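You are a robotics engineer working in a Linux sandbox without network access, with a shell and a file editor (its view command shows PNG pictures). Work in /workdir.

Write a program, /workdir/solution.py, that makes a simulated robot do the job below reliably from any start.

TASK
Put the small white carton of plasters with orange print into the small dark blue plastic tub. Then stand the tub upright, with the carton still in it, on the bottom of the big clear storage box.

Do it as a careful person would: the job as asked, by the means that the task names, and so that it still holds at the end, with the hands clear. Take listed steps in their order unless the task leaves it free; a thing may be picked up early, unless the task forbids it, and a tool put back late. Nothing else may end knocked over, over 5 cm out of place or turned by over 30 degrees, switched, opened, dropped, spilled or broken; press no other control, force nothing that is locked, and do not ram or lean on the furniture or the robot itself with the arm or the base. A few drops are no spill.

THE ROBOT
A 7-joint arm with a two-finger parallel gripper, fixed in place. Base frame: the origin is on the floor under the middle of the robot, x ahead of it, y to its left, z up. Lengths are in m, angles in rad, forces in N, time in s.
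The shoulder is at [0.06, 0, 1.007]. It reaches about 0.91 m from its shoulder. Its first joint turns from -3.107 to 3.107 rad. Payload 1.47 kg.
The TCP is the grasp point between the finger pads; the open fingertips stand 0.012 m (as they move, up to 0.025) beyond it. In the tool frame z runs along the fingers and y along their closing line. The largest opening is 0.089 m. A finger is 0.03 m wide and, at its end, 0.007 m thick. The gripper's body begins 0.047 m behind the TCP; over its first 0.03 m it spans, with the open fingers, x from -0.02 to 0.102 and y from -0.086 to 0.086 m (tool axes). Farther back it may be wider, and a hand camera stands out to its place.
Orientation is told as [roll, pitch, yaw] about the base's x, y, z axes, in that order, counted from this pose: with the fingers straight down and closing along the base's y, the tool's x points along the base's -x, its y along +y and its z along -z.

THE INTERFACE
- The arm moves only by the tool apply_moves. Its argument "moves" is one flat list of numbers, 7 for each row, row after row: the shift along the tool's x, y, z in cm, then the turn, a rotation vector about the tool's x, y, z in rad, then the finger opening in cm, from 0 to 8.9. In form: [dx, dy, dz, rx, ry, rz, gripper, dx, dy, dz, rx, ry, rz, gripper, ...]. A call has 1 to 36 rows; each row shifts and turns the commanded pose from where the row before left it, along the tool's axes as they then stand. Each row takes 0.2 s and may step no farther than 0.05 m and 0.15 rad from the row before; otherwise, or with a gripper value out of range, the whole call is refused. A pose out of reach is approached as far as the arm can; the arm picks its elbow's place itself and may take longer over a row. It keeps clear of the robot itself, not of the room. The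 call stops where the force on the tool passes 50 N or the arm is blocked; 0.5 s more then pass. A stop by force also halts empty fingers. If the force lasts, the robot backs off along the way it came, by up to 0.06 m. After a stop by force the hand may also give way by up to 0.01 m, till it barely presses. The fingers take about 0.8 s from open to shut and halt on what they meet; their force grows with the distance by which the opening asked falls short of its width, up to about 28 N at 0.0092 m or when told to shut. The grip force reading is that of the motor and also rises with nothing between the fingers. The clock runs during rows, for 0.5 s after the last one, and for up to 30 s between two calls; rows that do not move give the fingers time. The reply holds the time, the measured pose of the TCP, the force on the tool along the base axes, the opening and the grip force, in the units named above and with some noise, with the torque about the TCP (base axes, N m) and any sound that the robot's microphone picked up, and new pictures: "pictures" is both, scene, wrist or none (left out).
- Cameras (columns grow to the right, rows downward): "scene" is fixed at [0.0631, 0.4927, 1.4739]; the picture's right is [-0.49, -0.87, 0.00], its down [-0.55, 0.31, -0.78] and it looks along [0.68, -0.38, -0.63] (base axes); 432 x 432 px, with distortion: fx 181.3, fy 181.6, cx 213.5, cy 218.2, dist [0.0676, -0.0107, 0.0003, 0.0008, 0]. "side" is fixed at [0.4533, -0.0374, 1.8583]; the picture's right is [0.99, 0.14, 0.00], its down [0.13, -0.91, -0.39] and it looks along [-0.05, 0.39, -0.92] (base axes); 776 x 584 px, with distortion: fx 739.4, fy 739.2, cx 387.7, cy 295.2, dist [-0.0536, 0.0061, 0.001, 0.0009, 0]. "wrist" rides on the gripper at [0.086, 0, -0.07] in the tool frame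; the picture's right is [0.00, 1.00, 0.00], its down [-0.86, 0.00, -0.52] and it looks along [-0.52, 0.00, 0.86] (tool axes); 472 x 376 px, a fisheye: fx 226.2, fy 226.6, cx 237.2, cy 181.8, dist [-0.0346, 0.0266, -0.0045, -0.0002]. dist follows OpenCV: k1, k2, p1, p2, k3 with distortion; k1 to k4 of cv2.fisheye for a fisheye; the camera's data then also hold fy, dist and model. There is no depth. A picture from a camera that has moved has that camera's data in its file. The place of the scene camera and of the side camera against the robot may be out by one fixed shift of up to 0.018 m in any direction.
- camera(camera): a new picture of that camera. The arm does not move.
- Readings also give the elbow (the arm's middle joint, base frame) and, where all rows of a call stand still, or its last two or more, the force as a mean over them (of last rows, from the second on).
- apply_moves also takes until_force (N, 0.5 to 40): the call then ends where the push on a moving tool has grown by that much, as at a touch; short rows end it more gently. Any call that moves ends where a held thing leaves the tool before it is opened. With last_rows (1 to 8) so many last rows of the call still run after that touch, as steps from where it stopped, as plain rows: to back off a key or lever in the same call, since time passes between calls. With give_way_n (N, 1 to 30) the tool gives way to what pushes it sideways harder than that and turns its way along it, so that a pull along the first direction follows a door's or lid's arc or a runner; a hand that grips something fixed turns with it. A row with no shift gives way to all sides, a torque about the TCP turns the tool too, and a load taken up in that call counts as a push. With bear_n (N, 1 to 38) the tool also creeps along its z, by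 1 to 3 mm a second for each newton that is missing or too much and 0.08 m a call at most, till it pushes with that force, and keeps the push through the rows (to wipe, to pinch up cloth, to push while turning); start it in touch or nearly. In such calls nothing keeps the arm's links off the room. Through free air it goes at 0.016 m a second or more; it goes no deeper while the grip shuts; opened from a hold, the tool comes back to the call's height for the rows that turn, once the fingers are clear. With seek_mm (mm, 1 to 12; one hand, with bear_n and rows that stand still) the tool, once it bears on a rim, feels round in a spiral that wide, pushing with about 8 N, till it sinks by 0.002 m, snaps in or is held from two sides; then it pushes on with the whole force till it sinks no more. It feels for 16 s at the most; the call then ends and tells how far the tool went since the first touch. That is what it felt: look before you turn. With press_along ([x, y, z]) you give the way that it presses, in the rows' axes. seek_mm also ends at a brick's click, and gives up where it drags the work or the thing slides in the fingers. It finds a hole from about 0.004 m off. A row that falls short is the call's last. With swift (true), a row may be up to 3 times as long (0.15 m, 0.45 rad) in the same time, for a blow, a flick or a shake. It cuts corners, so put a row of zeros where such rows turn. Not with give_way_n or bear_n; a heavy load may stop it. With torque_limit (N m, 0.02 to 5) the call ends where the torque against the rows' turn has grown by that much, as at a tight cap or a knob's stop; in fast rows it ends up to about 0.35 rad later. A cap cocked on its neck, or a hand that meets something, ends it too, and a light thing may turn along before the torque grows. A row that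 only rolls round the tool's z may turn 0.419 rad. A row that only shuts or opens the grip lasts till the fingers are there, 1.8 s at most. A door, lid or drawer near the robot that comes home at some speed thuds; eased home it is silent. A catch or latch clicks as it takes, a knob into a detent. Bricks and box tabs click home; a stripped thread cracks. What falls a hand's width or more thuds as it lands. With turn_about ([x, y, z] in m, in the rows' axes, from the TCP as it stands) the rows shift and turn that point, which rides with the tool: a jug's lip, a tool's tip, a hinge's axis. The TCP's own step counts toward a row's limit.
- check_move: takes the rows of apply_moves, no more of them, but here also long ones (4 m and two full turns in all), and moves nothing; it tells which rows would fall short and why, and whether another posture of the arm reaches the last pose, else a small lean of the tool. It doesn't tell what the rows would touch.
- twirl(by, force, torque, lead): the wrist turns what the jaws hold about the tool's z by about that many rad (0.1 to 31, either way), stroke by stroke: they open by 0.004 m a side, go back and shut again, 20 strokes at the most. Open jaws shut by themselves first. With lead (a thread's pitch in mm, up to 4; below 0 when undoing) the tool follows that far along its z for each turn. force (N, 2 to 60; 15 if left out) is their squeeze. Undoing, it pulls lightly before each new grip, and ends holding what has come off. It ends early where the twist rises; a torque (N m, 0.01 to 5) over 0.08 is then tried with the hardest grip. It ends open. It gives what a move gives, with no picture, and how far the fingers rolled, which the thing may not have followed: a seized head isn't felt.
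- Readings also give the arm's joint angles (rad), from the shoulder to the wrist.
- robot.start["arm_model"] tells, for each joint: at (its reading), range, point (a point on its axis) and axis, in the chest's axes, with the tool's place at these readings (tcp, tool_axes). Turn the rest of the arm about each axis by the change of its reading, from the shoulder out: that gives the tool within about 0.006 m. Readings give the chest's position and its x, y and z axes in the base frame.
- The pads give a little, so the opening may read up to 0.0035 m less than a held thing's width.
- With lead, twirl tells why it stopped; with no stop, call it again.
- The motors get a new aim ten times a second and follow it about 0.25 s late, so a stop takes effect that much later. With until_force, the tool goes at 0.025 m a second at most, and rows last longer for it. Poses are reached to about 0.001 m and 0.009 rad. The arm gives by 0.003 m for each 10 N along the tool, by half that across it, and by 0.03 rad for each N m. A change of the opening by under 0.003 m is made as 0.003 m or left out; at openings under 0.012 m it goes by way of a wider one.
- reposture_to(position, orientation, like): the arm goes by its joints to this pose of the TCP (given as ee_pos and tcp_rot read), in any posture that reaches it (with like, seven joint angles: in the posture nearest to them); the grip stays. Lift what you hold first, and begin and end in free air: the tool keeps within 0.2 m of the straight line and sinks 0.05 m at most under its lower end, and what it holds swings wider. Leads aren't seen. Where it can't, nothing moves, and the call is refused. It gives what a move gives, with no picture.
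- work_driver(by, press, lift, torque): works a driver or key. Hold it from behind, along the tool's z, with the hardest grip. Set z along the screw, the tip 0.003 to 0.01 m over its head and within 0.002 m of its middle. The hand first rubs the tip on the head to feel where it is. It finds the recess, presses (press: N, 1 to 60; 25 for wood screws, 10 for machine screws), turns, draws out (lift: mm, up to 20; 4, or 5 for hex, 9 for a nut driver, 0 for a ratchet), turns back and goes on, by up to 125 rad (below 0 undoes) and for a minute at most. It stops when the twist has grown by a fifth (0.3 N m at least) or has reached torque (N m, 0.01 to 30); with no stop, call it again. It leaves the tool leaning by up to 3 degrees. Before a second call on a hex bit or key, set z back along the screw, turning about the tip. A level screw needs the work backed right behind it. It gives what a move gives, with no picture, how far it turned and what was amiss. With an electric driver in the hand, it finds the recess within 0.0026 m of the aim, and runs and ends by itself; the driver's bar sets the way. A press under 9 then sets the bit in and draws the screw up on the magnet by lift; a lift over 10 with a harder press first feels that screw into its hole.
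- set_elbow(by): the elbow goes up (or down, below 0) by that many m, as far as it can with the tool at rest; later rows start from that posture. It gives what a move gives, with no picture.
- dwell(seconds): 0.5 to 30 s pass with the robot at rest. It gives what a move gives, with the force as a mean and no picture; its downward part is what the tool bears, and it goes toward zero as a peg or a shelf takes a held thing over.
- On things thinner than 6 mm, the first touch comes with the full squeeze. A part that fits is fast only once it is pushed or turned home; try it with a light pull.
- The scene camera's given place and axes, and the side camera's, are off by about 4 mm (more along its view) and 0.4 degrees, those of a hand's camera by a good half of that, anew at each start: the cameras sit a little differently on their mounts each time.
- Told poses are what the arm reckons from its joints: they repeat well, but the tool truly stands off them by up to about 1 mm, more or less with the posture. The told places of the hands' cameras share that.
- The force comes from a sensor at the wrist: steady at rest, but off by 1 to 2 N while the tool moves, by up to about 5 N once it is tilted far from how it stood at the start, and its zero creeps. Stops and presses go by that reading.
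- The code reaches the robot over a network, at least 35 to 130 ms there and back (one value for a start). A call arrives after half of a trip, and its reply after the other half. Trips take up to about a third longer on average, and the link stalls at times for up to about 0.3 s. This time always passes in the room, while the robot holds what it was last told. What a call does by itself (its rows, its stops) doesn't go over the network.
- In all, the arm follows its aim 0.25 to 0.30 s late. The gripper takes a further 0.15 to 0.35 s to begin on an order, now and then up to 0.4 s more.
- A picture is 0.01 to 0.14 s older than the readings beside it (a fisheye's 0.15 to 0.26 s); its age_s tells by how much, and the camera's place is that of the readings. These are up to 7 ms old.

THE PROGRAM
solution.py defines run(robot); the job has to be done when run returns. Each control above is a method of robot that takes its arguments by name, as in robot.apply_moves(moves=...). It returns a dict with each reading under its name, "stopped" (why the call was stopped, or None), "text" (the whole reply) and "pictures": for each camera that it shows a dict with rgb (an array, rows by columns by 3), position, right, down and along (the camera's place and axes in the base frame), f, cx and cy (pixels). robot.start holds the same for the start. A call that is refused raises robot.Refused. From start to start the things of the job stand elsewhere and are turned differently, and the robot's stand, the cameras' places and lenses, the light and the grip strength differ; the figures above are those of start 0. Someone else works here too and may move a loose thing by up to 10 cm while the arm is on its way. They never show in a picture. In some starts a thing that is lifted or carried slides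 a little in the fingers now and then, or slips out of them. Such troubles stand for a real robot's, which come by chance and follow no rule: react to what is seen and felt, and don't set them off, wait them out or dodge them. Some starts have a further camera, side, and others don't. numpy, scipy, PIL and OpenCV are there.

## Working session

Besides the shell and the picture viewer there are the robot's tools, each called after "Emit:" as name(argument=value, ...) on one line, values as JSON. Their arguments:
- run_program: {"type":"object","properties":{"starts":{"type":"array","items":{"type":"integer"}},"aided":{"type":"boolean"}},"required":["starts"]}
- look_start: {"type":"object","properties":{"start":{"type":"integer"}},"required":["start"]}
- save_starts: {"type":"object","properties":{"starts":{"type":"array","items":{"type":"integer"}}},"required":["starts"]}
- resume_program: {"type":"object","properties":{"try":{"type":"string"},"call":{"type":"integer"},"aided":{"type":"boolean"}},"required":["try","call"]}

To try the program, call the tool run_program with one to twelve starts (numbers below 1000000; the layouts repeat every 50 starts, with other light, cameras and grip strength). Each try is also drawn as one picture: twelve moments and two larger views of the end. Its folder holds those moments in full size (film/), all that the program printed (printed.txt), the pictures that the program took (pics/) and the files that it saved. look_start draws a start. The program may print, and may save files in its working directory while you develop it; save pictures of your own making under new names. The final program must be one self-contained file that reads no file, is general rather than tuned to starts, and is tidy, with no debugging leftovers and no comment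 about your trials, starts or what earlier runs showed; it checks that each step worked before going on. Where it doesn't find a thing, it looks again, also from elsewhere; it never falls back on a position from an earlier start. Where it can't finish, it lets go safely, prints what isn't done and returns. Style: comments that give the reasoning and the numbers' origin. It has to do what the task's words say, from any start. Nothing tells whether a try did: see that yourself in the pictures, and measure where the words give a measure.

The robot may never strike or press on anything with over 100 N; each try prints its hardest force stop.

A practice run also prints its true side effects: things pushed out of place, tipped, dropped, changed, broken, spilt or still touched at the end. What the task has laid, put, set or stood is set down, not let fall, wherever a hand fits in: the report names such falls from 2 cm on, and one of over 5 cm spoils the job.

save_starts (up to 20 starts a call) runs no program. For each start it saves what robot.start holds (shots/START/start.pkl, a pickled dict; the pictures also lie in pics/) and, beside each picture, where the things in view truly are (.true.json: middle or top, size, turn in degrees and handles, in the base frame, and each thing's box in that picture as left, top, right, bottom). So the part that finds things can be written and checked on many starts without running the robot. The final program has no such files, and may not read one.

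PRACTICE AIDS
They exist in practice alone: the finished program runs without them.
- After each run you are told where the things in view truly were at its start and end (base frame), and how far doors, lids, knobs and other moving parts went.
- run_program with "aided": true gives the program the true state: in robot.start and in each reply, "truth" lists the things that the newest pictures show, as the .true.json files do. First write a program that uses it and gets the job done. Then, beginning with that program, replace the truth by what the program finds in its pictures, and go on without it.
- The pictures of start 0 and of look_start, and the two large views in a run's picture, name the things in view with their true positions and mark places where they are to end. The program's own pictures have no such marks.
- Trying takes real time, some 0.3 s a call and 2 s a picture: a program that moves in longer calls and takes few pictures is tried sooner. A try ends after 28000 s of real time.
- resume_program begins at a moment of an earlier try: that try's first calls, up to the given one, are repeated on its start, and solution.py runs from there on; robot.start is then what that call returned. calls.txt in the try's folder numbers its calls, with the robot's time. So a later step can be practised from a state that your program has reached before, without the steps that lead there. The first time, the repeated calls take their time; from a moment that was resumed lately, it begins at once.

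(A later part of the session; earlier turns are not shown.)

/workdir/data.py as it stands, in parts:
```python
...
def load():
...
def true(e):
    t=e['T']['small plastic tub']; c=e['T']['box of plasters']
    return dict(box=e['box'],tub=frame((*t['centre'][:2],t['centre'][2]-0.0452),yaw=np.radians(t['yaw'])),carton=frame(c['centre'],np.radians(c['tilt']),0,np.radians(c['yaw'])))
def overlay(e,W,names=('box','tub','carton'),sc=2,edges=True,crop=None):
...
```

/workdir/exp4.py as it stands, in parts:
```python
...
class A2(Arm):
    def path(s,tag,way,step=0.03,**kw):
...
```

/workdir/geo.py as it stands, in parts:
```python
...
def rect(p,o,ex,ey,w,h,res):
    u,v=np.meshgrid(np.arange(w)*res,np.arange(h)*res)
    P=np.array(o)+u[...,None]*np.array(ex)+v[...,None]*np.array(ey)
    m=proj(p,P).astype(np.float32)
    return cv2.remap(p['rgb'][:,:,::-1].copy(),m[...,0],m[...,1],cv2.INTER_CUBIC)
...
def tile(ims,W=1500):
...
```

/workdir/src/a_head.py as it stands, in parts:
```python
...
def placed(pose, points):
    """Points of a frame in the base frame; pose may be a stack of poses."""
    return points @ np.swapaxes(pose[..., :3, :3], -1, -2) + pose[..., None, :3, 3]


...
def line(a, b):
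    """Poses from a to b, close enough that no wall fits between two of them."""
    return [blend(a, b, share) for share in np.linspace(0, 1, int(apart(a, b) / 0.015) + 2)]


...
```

```bash
cd /workdir && cat src/e_job.py dev5.py dev5a.py data.py v/t9.py
```

```text
# ------------------------------------------------------------------------------------ the job

BUMP = 6.0      # well over the force reading's 2 N of wander plus the tub's 1.3 N of weight
TOUCH = 2.5     # just over that wander, for setting down

# Where the hand goes to look at a place on the table: over it, then from either side.
LOOKS = [tool((-0.04, -0.02, TABLE + 0.39)),
         tool((0.0, -0.14, TABLE + 0.29), roll=0.3, pitch=0.15, yaw=-0.25),
         tool((0.02, 0.08, TABLE + 0.36), roll=-0.15, pitch=0.2)]


class Job:
    def __init__(self, robot):
        self.arm = Arm(robot)
        self.things = {}

    def space(self, load=None):
        return Space(self.arm, self.things, max(self.arm.opening, self.arm.reading["width"]), load)

    def move(self, way, space):
        """Briskly where the way is free; elsewhere slowly, ready to stop at a bump."""
        for free, part in groupby(way, space.free):
            if free:
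                self.arm.go(list(part))
            elif self.arm.feel(list(part), BUMP):
                raise Setback("the hand bumped into something")

    def travel(self, goal):
        space = self.space()
        there, down = space.route(self.arm.pose, goal)
        self.move(there[1:] + down, space)

    def lookout(self, place, look):
        """The pose for a look at a place, drawn in and raised till it is in reach and free."""
        space = Space(self.arm, self.things, WIDE_OPEN)
        pose = self.arm.drawn_in(shifted(look, (*place[:2], 0)))
        while not space.free(pose) and pose[2, 3] < CEILING:
            pose = space.climb(pose)
        return pose

    def choose(self, name):
        """The best grasp and spot for which the whole way has room and is in reach."""
        for grasp, spot in plans(self.arm, self.things, name):
            take = self.things[name] @ grasp.pose
            leave = self.things[STEPS[name].into] @ spot @ grasp.pose
            empty = Space(self.arm, self.things, grasp.opening)
            loaded = Space(self.arm, self.things, grasp.width, (name, np.linalg.inv(grasp.pose)))
            try:
                come = sum(empty.route(self.arm.pose, backed(take, HOVER)), [])
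                carry = sum(loaded.route(take, leave), [])
            except Setback:
                continue
            # Where the thing lies now it may touch something, so the first steps are let off.
            if min(map(loaded.room, carry[3:])) > TIGHT and self.arm.reaches(come + carry):
                return grasp, spot
        raise Setback(f"there is no room to take the {name}")

    def take(self, name):
        """Come up to the thing, see that it is still there, and shut the fingers on it."""
        for _ in range(3):
            grasp, spot = self.choose(name)
            self.arm.grip(grasp.opening)
            self.travel(backed(self.things[name] @ grasp.pose, HOVER))
            if self.still_there(name):
                break
        else:
            raise Setback(f"the {name} doesn't stay where it is seen")
        pose = self.things[name] @ grasp.pose
        if self.arm.feel([backed(pose, HOVER - 0.01), pose], BUMP):
            raise Setback(f"the fingers struck the {name}")
        # 11 mm short of its width gives the full squeeze; the pads then give by up to 3.5 mm.
        self.arm.grip(max(grasp.width - 0.011, 0))
        if not self.arm.holds() or abs(self.arm.reading["width"] - grasp.width) > 0.005:
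            self.arm.grip(grasp.opening)
            raise Setback(f"the fingers missed the {name}")
        return grasp, spot

    def bring(self, name, grasp, spot):
        """Carry the thing to above its spot and see that the container is still there.

        Returns the way down.
        """
        into, load = STEPS[name].into, (name, np.linalg.inv(grasp.pose))
        for _ in range(3):
            space = self.space(load)
            there, down = space.route(self.arm.pose, self.things[into] @ spot @ grasp.pose)
            self.move(there[1:], space)
            if self.still_there(into, load):
                return space.route(self.arm.pose, self.things[into] @ spot @ grasp.pose)[1]
            options = placings(self.arm, self.things, name, grasp,
                               STEPS[name].spots(self.things[into]))
            if not options:
                break
            spot = options[0][1]
        raise Setback(f"there is no spot for the {name} in the {into}")

    def set_down(self, down):
        """Follow the way down until the load rests. It may have slid by up to 2.5 cm, so the
        last stretch goes by touch; a touch any higher is not the floor."""
        end = down[-1]
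        high = [pose for pose in down if pose[2, 3] > end[2, 3] + 0.02]
        if high and self.arm.feel(high, BUMP):
            raise Setback("the load met something on its way down")
        last = down[len(high):] + [shifted(end, -0.015 * UP)]
        if not self.arm.feel(last, TOUCH, stride=0.002):
            raise Setback("the load found no floor")

    def transfer(self, name):
        grasp, spot = self.take(name)
        origin, load = self.arm.pose, (name, np.linalg.inv(grasp.pose))
        try:
            self.set_down(self.bring(name, grasp, spot))
        except Setback:
            if self.arm.holds():
                space = self.space(load)
                there, down = space.route(self.arm.pose, origin)
                self.move(there[1:], space)
                self.set_down(down)
                self.release(grasp, load)
            raise
        self.release(grasp, load)

    def release(self, grasp, load):
        name, in_hand = load
        pose = self.arm.pose @ in_hand
        if name == "tub":
            self.things["carton"] = pose @ np.linalg.inv(self.things["tub"]) @ self.things["carton"]
        self.things[name] = pose
        self.arm.grip(grasp.width + EASED)


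import pickle,traceback,time
LOG=open('log.txt','w')
def say(*a): print(*a,file=LOG,flush=True)
def ang(T): return np.round(Rotation.from_matrix(T[:3,:3]@np.diag([-1,1,-1])).as_euler('xyz'),2)
class Spy:
    def __init__(s,r): s.r=r; s.start=r.start; s.Refused=r.Refused; s.T={}; s.pics=[]; s.tag=''
    def __getattr__(s,n):
        def f(**k):
            o=getattr(s.r,n)(**k)
            if n=='check_move': say('  check',o['text'][:150])
            elif n=='camera':
                s.T.update({t['name']:t for t in o.get('truth',[]) if t['name']!='face mask'})
                s.pics.append(dict(tag=s.tag,pic=o['pictures'][k['camera']],truth=dict(s.T),seen=[t['name'] for t in o.get('truth',[])],reading={a:b for a,b in s.last.items() if a not in('truth','pictures','text')}))
            else:
                s.last=o; say('  ',n,len(k.get('moves',[]))//7,k.get('until_force',''),o['time_s'],o['ee_pos'],o['tcp_rot'],o['ft_force'],o['width'],'q7',o['joint angles'][6],(o['stopped'] or '')[:40],'REACH' if 'reach' in o['text'] else '')
            return o
        return f
class Dev(Job):
    def snap(s,tag):
        r=s.arm.robot; r.tag=tag; r.camera(camera='wrist'); t=r.T['small plastic tub']; c=r.T['box of plasters']
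        say(tag,c)
        tub=frame((*t['centre'][:2],t['foot_top_z'][0]),yaw=np.radians(t['yaw']))
        s.things['tub']=tub
        if 'box' not in s.things: s.things['box']=frame((t['centre'][0]+.057,t['centre'][1]+.217,TABLE),yaw=np.radians(-1))
        s.things['carton']=frame(c['centre'],roll=np.radians(c['tilt']),yaw=np.radians(c['yaw']))
    def still_there(s,name,load=None):
        old=s.things[name].copy(); keep=s.things['carton']; s.snap('near_'+name)
        if load: s.things['carton']=keep
        return apart(old,s.things[name],0.05)<0.01
    def views(s,tag,place):
        for i,l in enumerate(LOOKS): s.travel(s.lookout(place,l)); s.snap(tag+str(i))
        s.travel(s.lookout(place,LOOKS[0]))
    def choose(s,name):
        t=time.time(); g,spot=Job.choose(s,name); say('CHOSE',name,g.width,np.round(g.pose[:3,3],3),ang(s.things[name]@g.pose),np.round(spot[:2,3],3),ang(s.things[STEPS[name].into]@spot@g.pose),'t %.1f'%(time.time()-t)); return g,spot
    def topple(s,sg):
        C=s.things['carton']; n=C[:3,1]*np.sign(C[1,1])*sg; yaw=np.arctan2(-n[0]*sg,n[1]*sg)
        s.arm.grip(0.0); a=tool(C[:3,3]+[0,0,0.062]-0.035*n,0,-0.45,yaw)
        s.travel(a); s.arm.go([shifted(a,0.066*n)],0.008); s.arm.go([shifted(a,0.05*n+[-0.02,-0.01,0.03])]); s.snap('toppled'); s.arm.grip(0.03)
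def run(robot):
    r=Spy(robot); j=Dev(r)
    try: dev(j)
    except Exception: say(traceback.format_exc()); print(traceback.format_exc()[-300:])
    finally: pickle.dump(r.pics,open('pics.pkl','wb'))
def dev(j):
    j.arm.unfold((0.34,0.22,1.17)); j.snap('look')
    mid=lambda:(j.things['carton'][:3,3]+j.things['tub'][:3,3])/2
    j.views('stand',mid())
    k=j.arm.robot.T['box of plasters']['yaw']
    j.topple(1 if int(k)%2 else -1)
    j.views('lying',j.things['carton'][:3,3]+[0.03,0,0])
    j.transfer('carton')
    j.views('in',j.things['tub'][:3,3])
    j.transfer('tub')
    j.views('end',j.things['tub'][:3,3])
import pickle,glob,numpy as np
from sol import *
def load():
    D=[]
    for d in sorted(glob.glob('/workdir/runs/*')):
        n=d.split('/')[-1]
        if glob.glob(d+'/pics.pkl'):
            for e in pickle.load(open(d+'/pics.pkl','rb')):
                if e['truth']: D.append(dict(run=n,tag=e['tag'],pic=e['pic'],T=e['truth'],w=e['reading']['width']))
        elif glob.glob(d+'/log.pkl') and n>'005':
            T={}
            for tag,cam,o in pickle.load(open(d+'/log.pkl','rb')):
                T=dict(T); T.update({t['name']:t for t in o['truth'] if t['name']!='face mask' and 'centre' in t})
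                w={'pre':.05,'entry':.026,'lifted':.026,'held':.026,'down':.026,'put':.038,'free':.038,'pre2':.035,'end':.02,'dropped':.06}.get(tag,.003 if tag in('held2','lifted2','raised','overbox','down2') else .089)
                if cam=='wrist': D.append(dict(run=n,tag=tag,pic=o['pictures']['wrist'],T=T,w=w))
    first={}
    for e in D:
        t=first.setdefault(e['run'],e['T']['small plastic tub']['centre']); e['box']=frame((t[0]+.057,t[1]+.217,TABLE),yaw=np.radians(-1))
    return D
def toolpose(p):
    r,d,a=(np.array(p[k]) for k in('right','down','along')); s,c=0.5165,0.8563
    T=np.eye(4); x=-c*d-s*a; z=-s*d+c*a; T[:3,:3]=np.c_[x,r,z]; T[:3,3]=np.array(p['position'])-0.086*x+0.07*z; return T
def view(e): 
    if 'v' not in e: e['v']=View(e['pic'],[(toolpose(e['pic']),hand(e['w']))])
    return e['v']
def true(e):
    t=e['T']['small plastic tub']; c=e['T']['box of plasters']
    return dict(box=e['box'],tub=frame((*t['centre'][:2],t['centre'][2]-0.0452),yaw=np.radians(t['yaw'])),carton=frame(c['centre'],np.radians(c['tilt']),0,np.radians(c['yaw'])))
def overlay(e,W,names=('box','tub','carton'),sc=2,edges=True,crop=None):
    v=view(e); im=(255*(e['pic']['rgb'][:,:,::-1]/255.)**0.7).astype(np.uint8); im=cv2.resize(im,None,fx=sc,fy=sc,interpolation=cv2.INTER_CUBIC)
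    if edges:
        ys,xs=np.nonzero(v.edges); im[ys*sc+sc//2,xs*sc+sc//2]=(255,255,0)
    old=v.edge; A=[]
    def spy(a,b,blur,either_way=False):
        m,ok=old(a,b,blur,either_way)
        for q,x in zip(v.pixels((a+b)/2)[0],m[0]):
            q=(q+0.5)*sc-0.5; A.append(q); cv2.circle(im,(int(round(q[0])),int(round(q[1]))),2,(0,int(255*x),int(255*(1-x))),-1)
        return m,ok
    v.edge=spy
    for n in names:
        if W.get(n) is not None: SHAPES[n].cues(v,W[n][None],1.5,4,W)
    v.edge=old
    if crop and A:
        A=np.array(A); lo=np.maximum(A.min(0)-crop,0).astype(int); hi=(A.max(0)+crop).astype(int); im=im[lo[1]:hi[1],lo[0]:hi[0]].copy()
    cv2.putText(im,e['run'][4:]+' '+e['tag'],(3,12),0,0.45,(0,255,255),1)
    return im
def err(name,P,T):
    if P is None: return None
    d=(P[:3,3]-T[:3,3])*1000
    syms=[frame(),frame(yaw=np.pi)]+([frame(roll=np.pi),frame(pitch=np.pi)] if name=='carton' else [])
    a=min(np.linalg.norm(step_between(P@s,T)[1]) for s in syms)
    return np.r_[d,np.degrees(a)]
def fmt(e): return 'none' if e is None else '%4.0f %4.0f %4.0f %4.1f'%tuple(e)
import sys,time; sys.path.insert(0,'/workdir')
from data import *
D=load(); runs=sorted({e['run'] for e in D})
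for run in runs:
  G={e['tag']:e for e in D if e['run']==run}
  for tags in (('look',),('lookA',),('stand0','stand1'),('lying0','lying1'),('in0','in1'),('before0','before2'),('after0','after2'),('over',)):
    if not all(t in G for t in tags) or (tags==('over',) and run[-1] not in '67'): continue
    V=[view(G[t]) for t in tags]; T=true(G[tags[-1]]); W={}; out=''
    for n in('box','tub','carton'):
        t=time.time(); P=locate(n,V,W); out+=' | %.2f %s %.0fs'%(locate.last[0],fmt(err(n,locate.last[1],T[n])),time.time()-t)
        if P is not None: W[n]=P
    print('%-13s %-7s'%(run,tags[0]),out,flush=True)
    for t in tags: del G[t]['v']
```

```bash
cd /workdir; cat v/t7.py; cat geo.py | head -50; ls runs | tr '\n' ' '; python3 -c "
from data import *
D=load()
from collections import defaultdict
R=defaultdict(list)
for e in D: R[e['run']].append(e['tag'])
seen=set()
for r,t in R.items():
    k=tuple(t)
    if k not in seen: print(r,t)
    seen.add(k)
print(len(D))
"
```

```text
import sys,time; sys.path.insert(0,'/workdir')
from data import *
from geo import tile
D=load(); ims=[]
for run,tag in(('009_start1','stand0'),('009_start2','stand1'),('006_start3','put'),('006_start7','end')):
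    e=[e for e in D if e['run']==run and e['tag']==tag][0]; ims.append(overlay(e,true(e))[:620])
cv2.imwrite('v/a.png',tile(ims,1900))
import numpy as np, cv2, pickle
from scipy.spatial.transform import Rotation as Rot
from devlib import *
def proj(p,P):
    P=np.asarray(P,float); d=P-p['position']
    x,y,z=d@p['right'],d@p['down'],d@p['along']; k=p['dist']
    if p['model']=='fisheye':
        r=np.hypot(x,y)+1e-12; t=np.arctan2(r,z); t2=t*t
        s=t*(1+t2*(k[0]+t2*(k[1]+t2*(k[2]+t2*k[3]))))/r; u,v=x*s,y*s
    else:
        a,b=x/z,y/z; r2=a*a+b*b; s=1+r2*(k[0]+r2*(k[1]+r2*k[4]))
        u=a*s+2*k[2]*a*b+k[3]*(r2+2*a*a); v=b*s+k[2]*(r2+2*b*b)+2*k[3]*a*b
    return np.stack([p['cx']+p['f']*u,p['cy']+p['fy']*v],-1)
def ray(p,uv):
    uv=np.asarray(uv,float).reshape(-1,1,2); K=np.array([[p['f'],0,p['cx']],[0,p['fy'],p['cy']],[0,0,1]])
    n=(cv2.fisheye.undistortPoints(uv,K,np.array(p['dist'])) if p['model']=='fisheye' else cv2.undistortPoints(uv,K,np.array(p['dist']))).reshape(-1,2)
    d=n[:,:1]*p['right']+n[:,1:]*p['down']+p['along']; return d/np.linalg.norm(d,axis=1,keepdims=True)
def rect(p,o,ex,ey,w,h,res):
    u,v=np.meshgrid(np.arange(w)*res,np.arange(h)*res)
    P=np.array(o)+u[...,None]*np.array(ex)+v[...,None]*np.array(ey)
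    m=proj(p,P).astype(np.float32)
    return cv2.remap(p['rgb'][:,:,::-1].copy(),m[...,0],m[...,1],cv2.INTER_CUBIC)
def rrect(a,b,r,z,n=8,m=10):
    P=[]
    for k,(sx,sy) in enumerate([(1,1),(-1,1),(-1,-1),(1,-1)]):
        t=np.linspace(k*np.pi/2,(k+1)*np.pi/2,n); P+=list(np.c_[sx*(a-r)+r*np.cos(t),sy*(b-r)+r*np.sin(t),np.full(n,z)])
    P=np.array(P); Q=[]
    for i in range(len(P)):
        j=(i+1)%len(P); k=m if (i%n==n-1) else 1
        Q+=[P[i]+(P[j]-P[i])*s/k for s in range(k)]
    return np.array(Q)
def place(P,c,yaw): return P@Rot.from_euler('z',yaw,degrees=True).as_matrix().T+np.array(c)
def draw(p,curves,sc=3,gamma=0.6,crop=True):
    im=(255*(p['rgb'][:,:,::-1]/255.)**gamma).astype(np.uint8); im=cv2.resize(im,None,fx=sc,fy=sc,interpolation=cv2.INTER_CUBIC); A=[]
    for P,col in curves:
        uv=(proj(p,P)+0.5)*sc-0.5; A.append(uv)
        for q in uv: cv2.circle(im,(int(round(q[0])),int(round(q[1]))),1,col,-1)
    A=np.vstack(A); lo=np.maximum(A.min(0)-30,0).astype(int); hi=(A.max(0)+30).astype(int)
    return im[lo[1]:hi[1],lo[0]:hi[0]] if crop else im
def tile(ims,W=1500):
    rows=[];cur=[];w=0
    for im in ims:
        if w+im.shape[1]>W and cur: rows.append(cur);cur=[];w=0
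        cur.append(im);w+=im.shape[1]
    rows.append(cur); W=max(sum(i.shape[1] for i in r) for r in rows); out=[]
    for r in rows:
        M=np.zeros((max(i.shape[0] for i in r),W,3),np.uint8);x=0
        for i in r: M[:i.shape[0],x:x+i.shape[1]]=i;x+=i.shape[1]
        out.append(M)
    return np.vstack(out)
003_start0 004_start0 005_start1 005_start2 006_start12 006_start3 006_start4 006_start5 006_start6 006_start7 006_start8 006_start9 007_start102 007_start106 007_start107 007_start152 007_start156 007_start157 007_start202 007_start206 007_start207 007_start52 007_start56 007_start57 008_start0 008_start1 008_start2 008_start4 009_start1 009_start2 010_start12 010_start2 005_start1 ['over', 'pre', 'pre', 'held', 'lifted', 'entry', 'down', 'free', 'put', 'pre2', 'held2', 'lifted2', 'raised', 'overbox', 'down2', 'end']
007_start102 ['over', 'pre', 'pre', 'lifted', 'entry', 'down', 'put', 'lifted2', 'overbox', 'down2']
007_start206 ['over', 'pre', 'pre', 'lifted', 'entry', 'down', 'put', 'lost']
008_start0 ['lookA', 'before0', 'before1', 'before2', 'pre', 'dropped', 'after0', 'after1', 'after2', 'lookA2']
009_start1 ['look', 'stand0', 'stand1', 'stand2', 'toppled', 'lying0', 'lying1', 'lying2']
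010_start12 ['look', 'stand0', 'stand1', 'stand2', 'x', 'toppled', 'lying0', 'lying1', 'lying2']
010_start2 ['look', 'stand0', 'stand1', 'stand2', 'x', 'toppled', 'lying0', 'lying1', 'lying2', 'near_carton', 'near_tub', 'in0', 'in1', 'in2', 'near_tub', 'near_box']
359
```

View /workdir/start0/pics/000_scene.png

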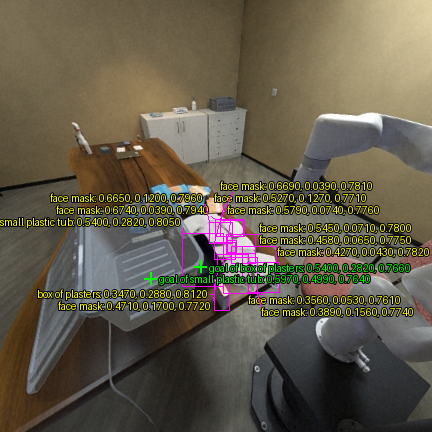

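```bash
cd /workdir && cat > v/t10.py <<'E'
import sys,time; sys.path.insert(0,'/workdir')
from data import *
from geo import tile
D=load(); ims=[]
for run,tag in(('009_start1','look'),('009_start1','stand0'),('009_start1','stand1'),('009_start1','stand2')):
    e=[e for e in D if e['run']==run and e['tag']==tag][0]; ims.append(overlay(e,true(e),edges=False))
cv2.imwrite('v/a.png',tile(ims,1900))
E
python3 v/t10.py
```

```text
(no output)
```

View /workdir/v/a.png

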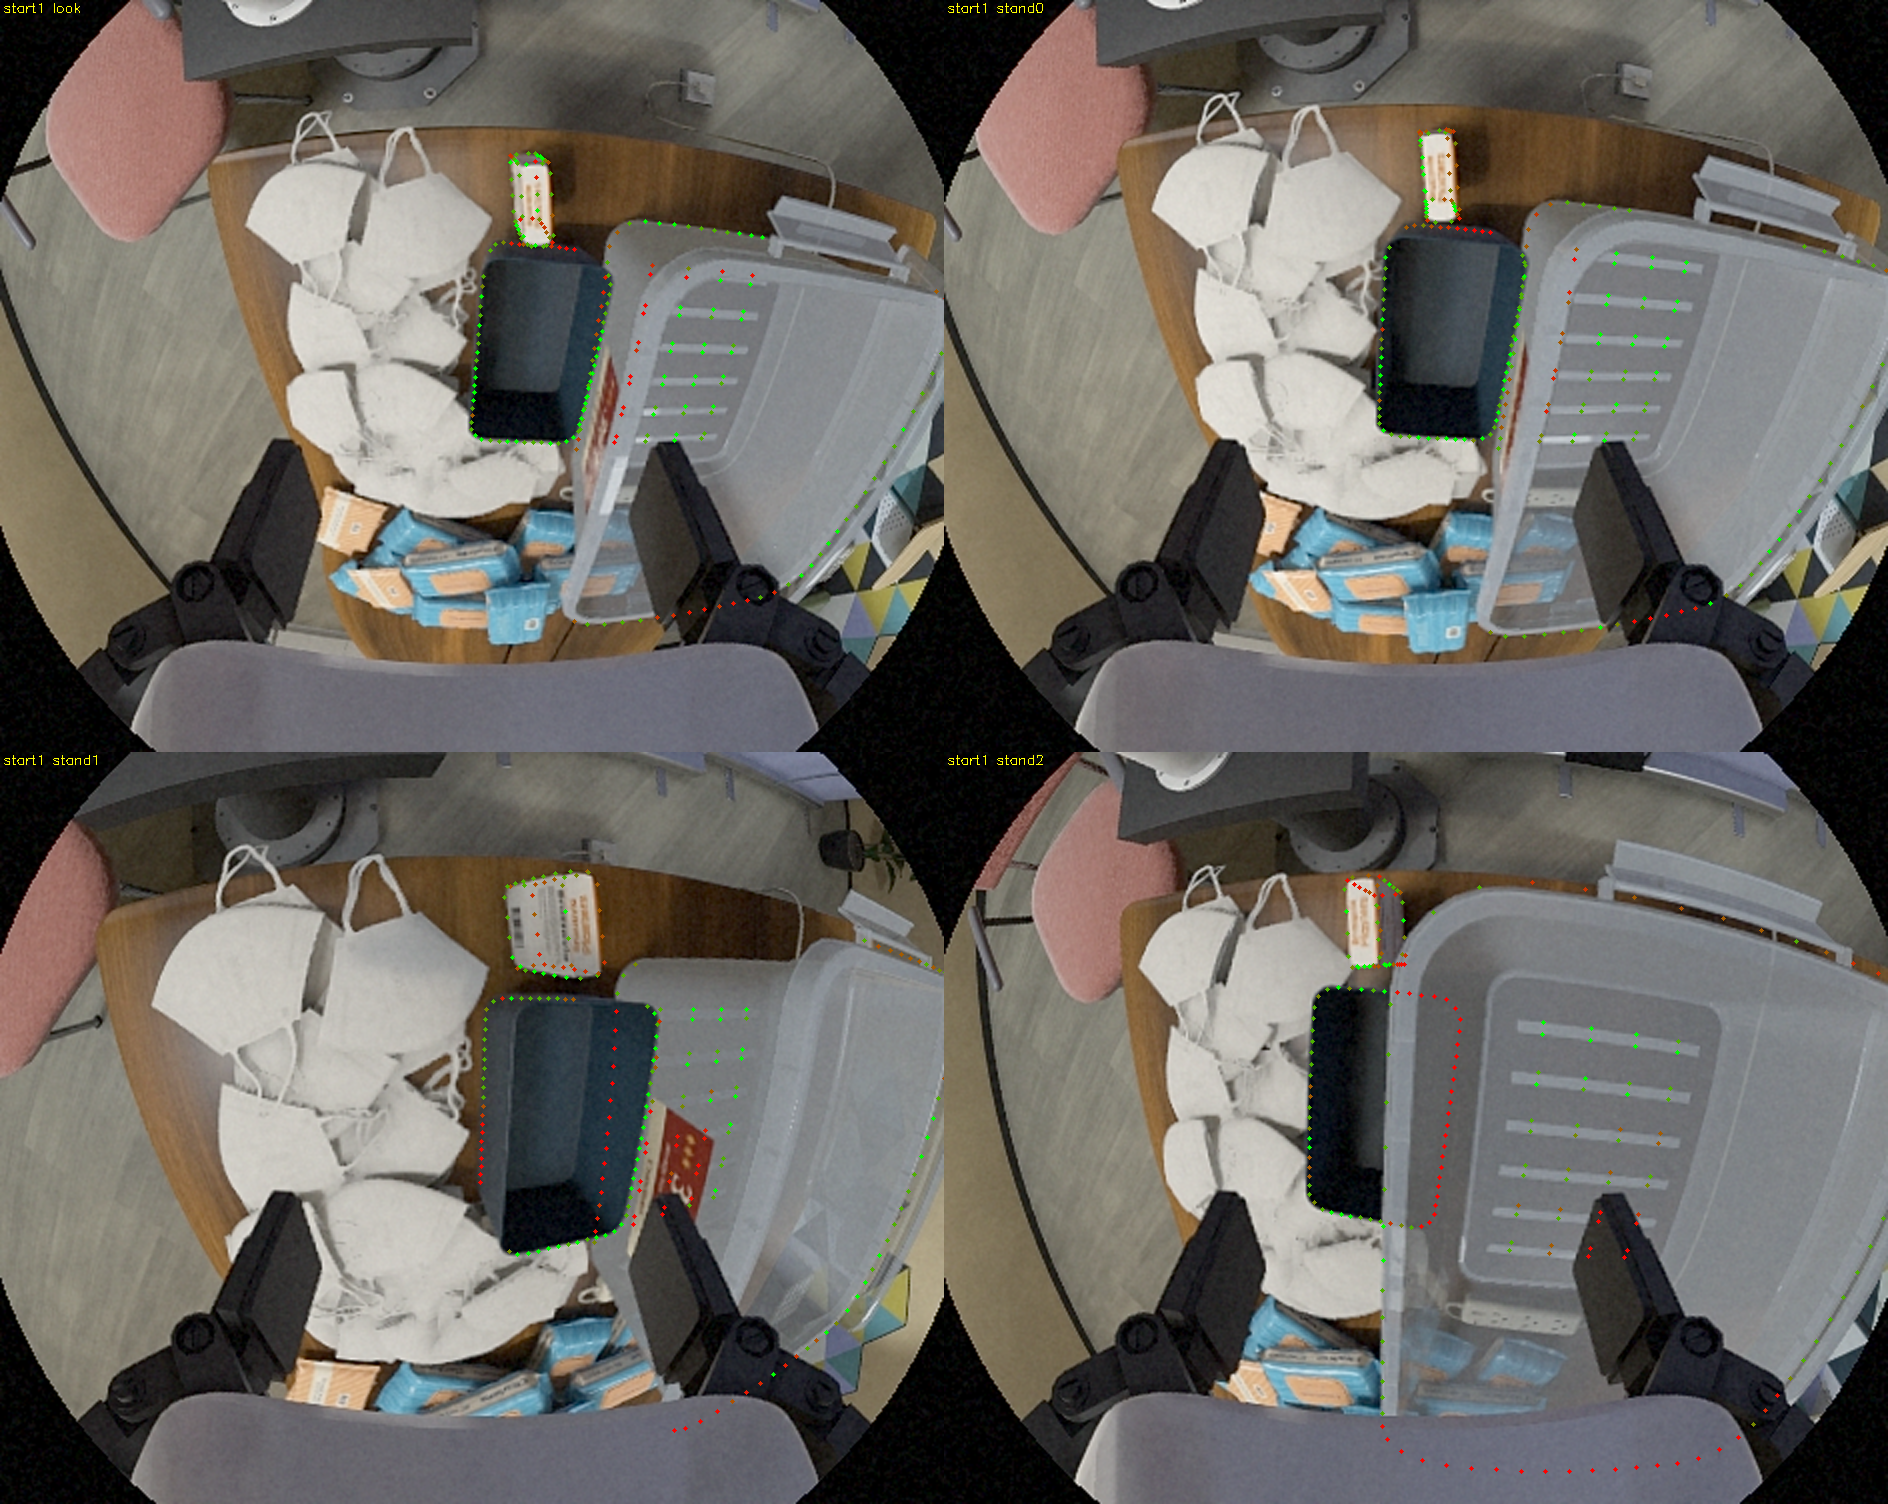

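```bash
cd /workdir && cat > v/t11.py <<'E'
import sys,time; sys.path.insert(0,'/workdir')
from data import *
from geo import tile,rect
D=load(); ims=[]
def R(e,z,res=0.001):
    B=e['box']; o=placed(B,np.array([[-0.28,-0.22,z]]))[0]
    im=rect(e['pic'],o,B[:3,1],B[:3,0],440,560,res).astype(np.float32)
    m=np.median(im[180:380,120:320]); im=np.clip((im/m-0.6)/0.9*255,0,255).astype(np.uint8)
    for k in range(-200,201,50):
        cv2.line(im,(220+k,0),(220+k,8),(0,255,255)); cv2.line(im,(0,280+k),(8,280+k),(0,255,255))
    cv2.putText(im,e['run'][4:]+' '+e['tag']+' %.3f'%z,(3,22),0,0.45,(0,255,255),1)
    return im
for z in (0.003,0.245):
  for run,tag in(('009_start1','stand2'),('008_start0','before2'),('008_start4','after2'),('006_start7','end')):
    e=[e for e in D if e['run']==run and e['tag']==tag][0]; ims.append(R(e,z))
cv2.imwrite('v/a.png',tile(ims,1900))
E
python3 v/t11.py
```

```text
(no output)
```

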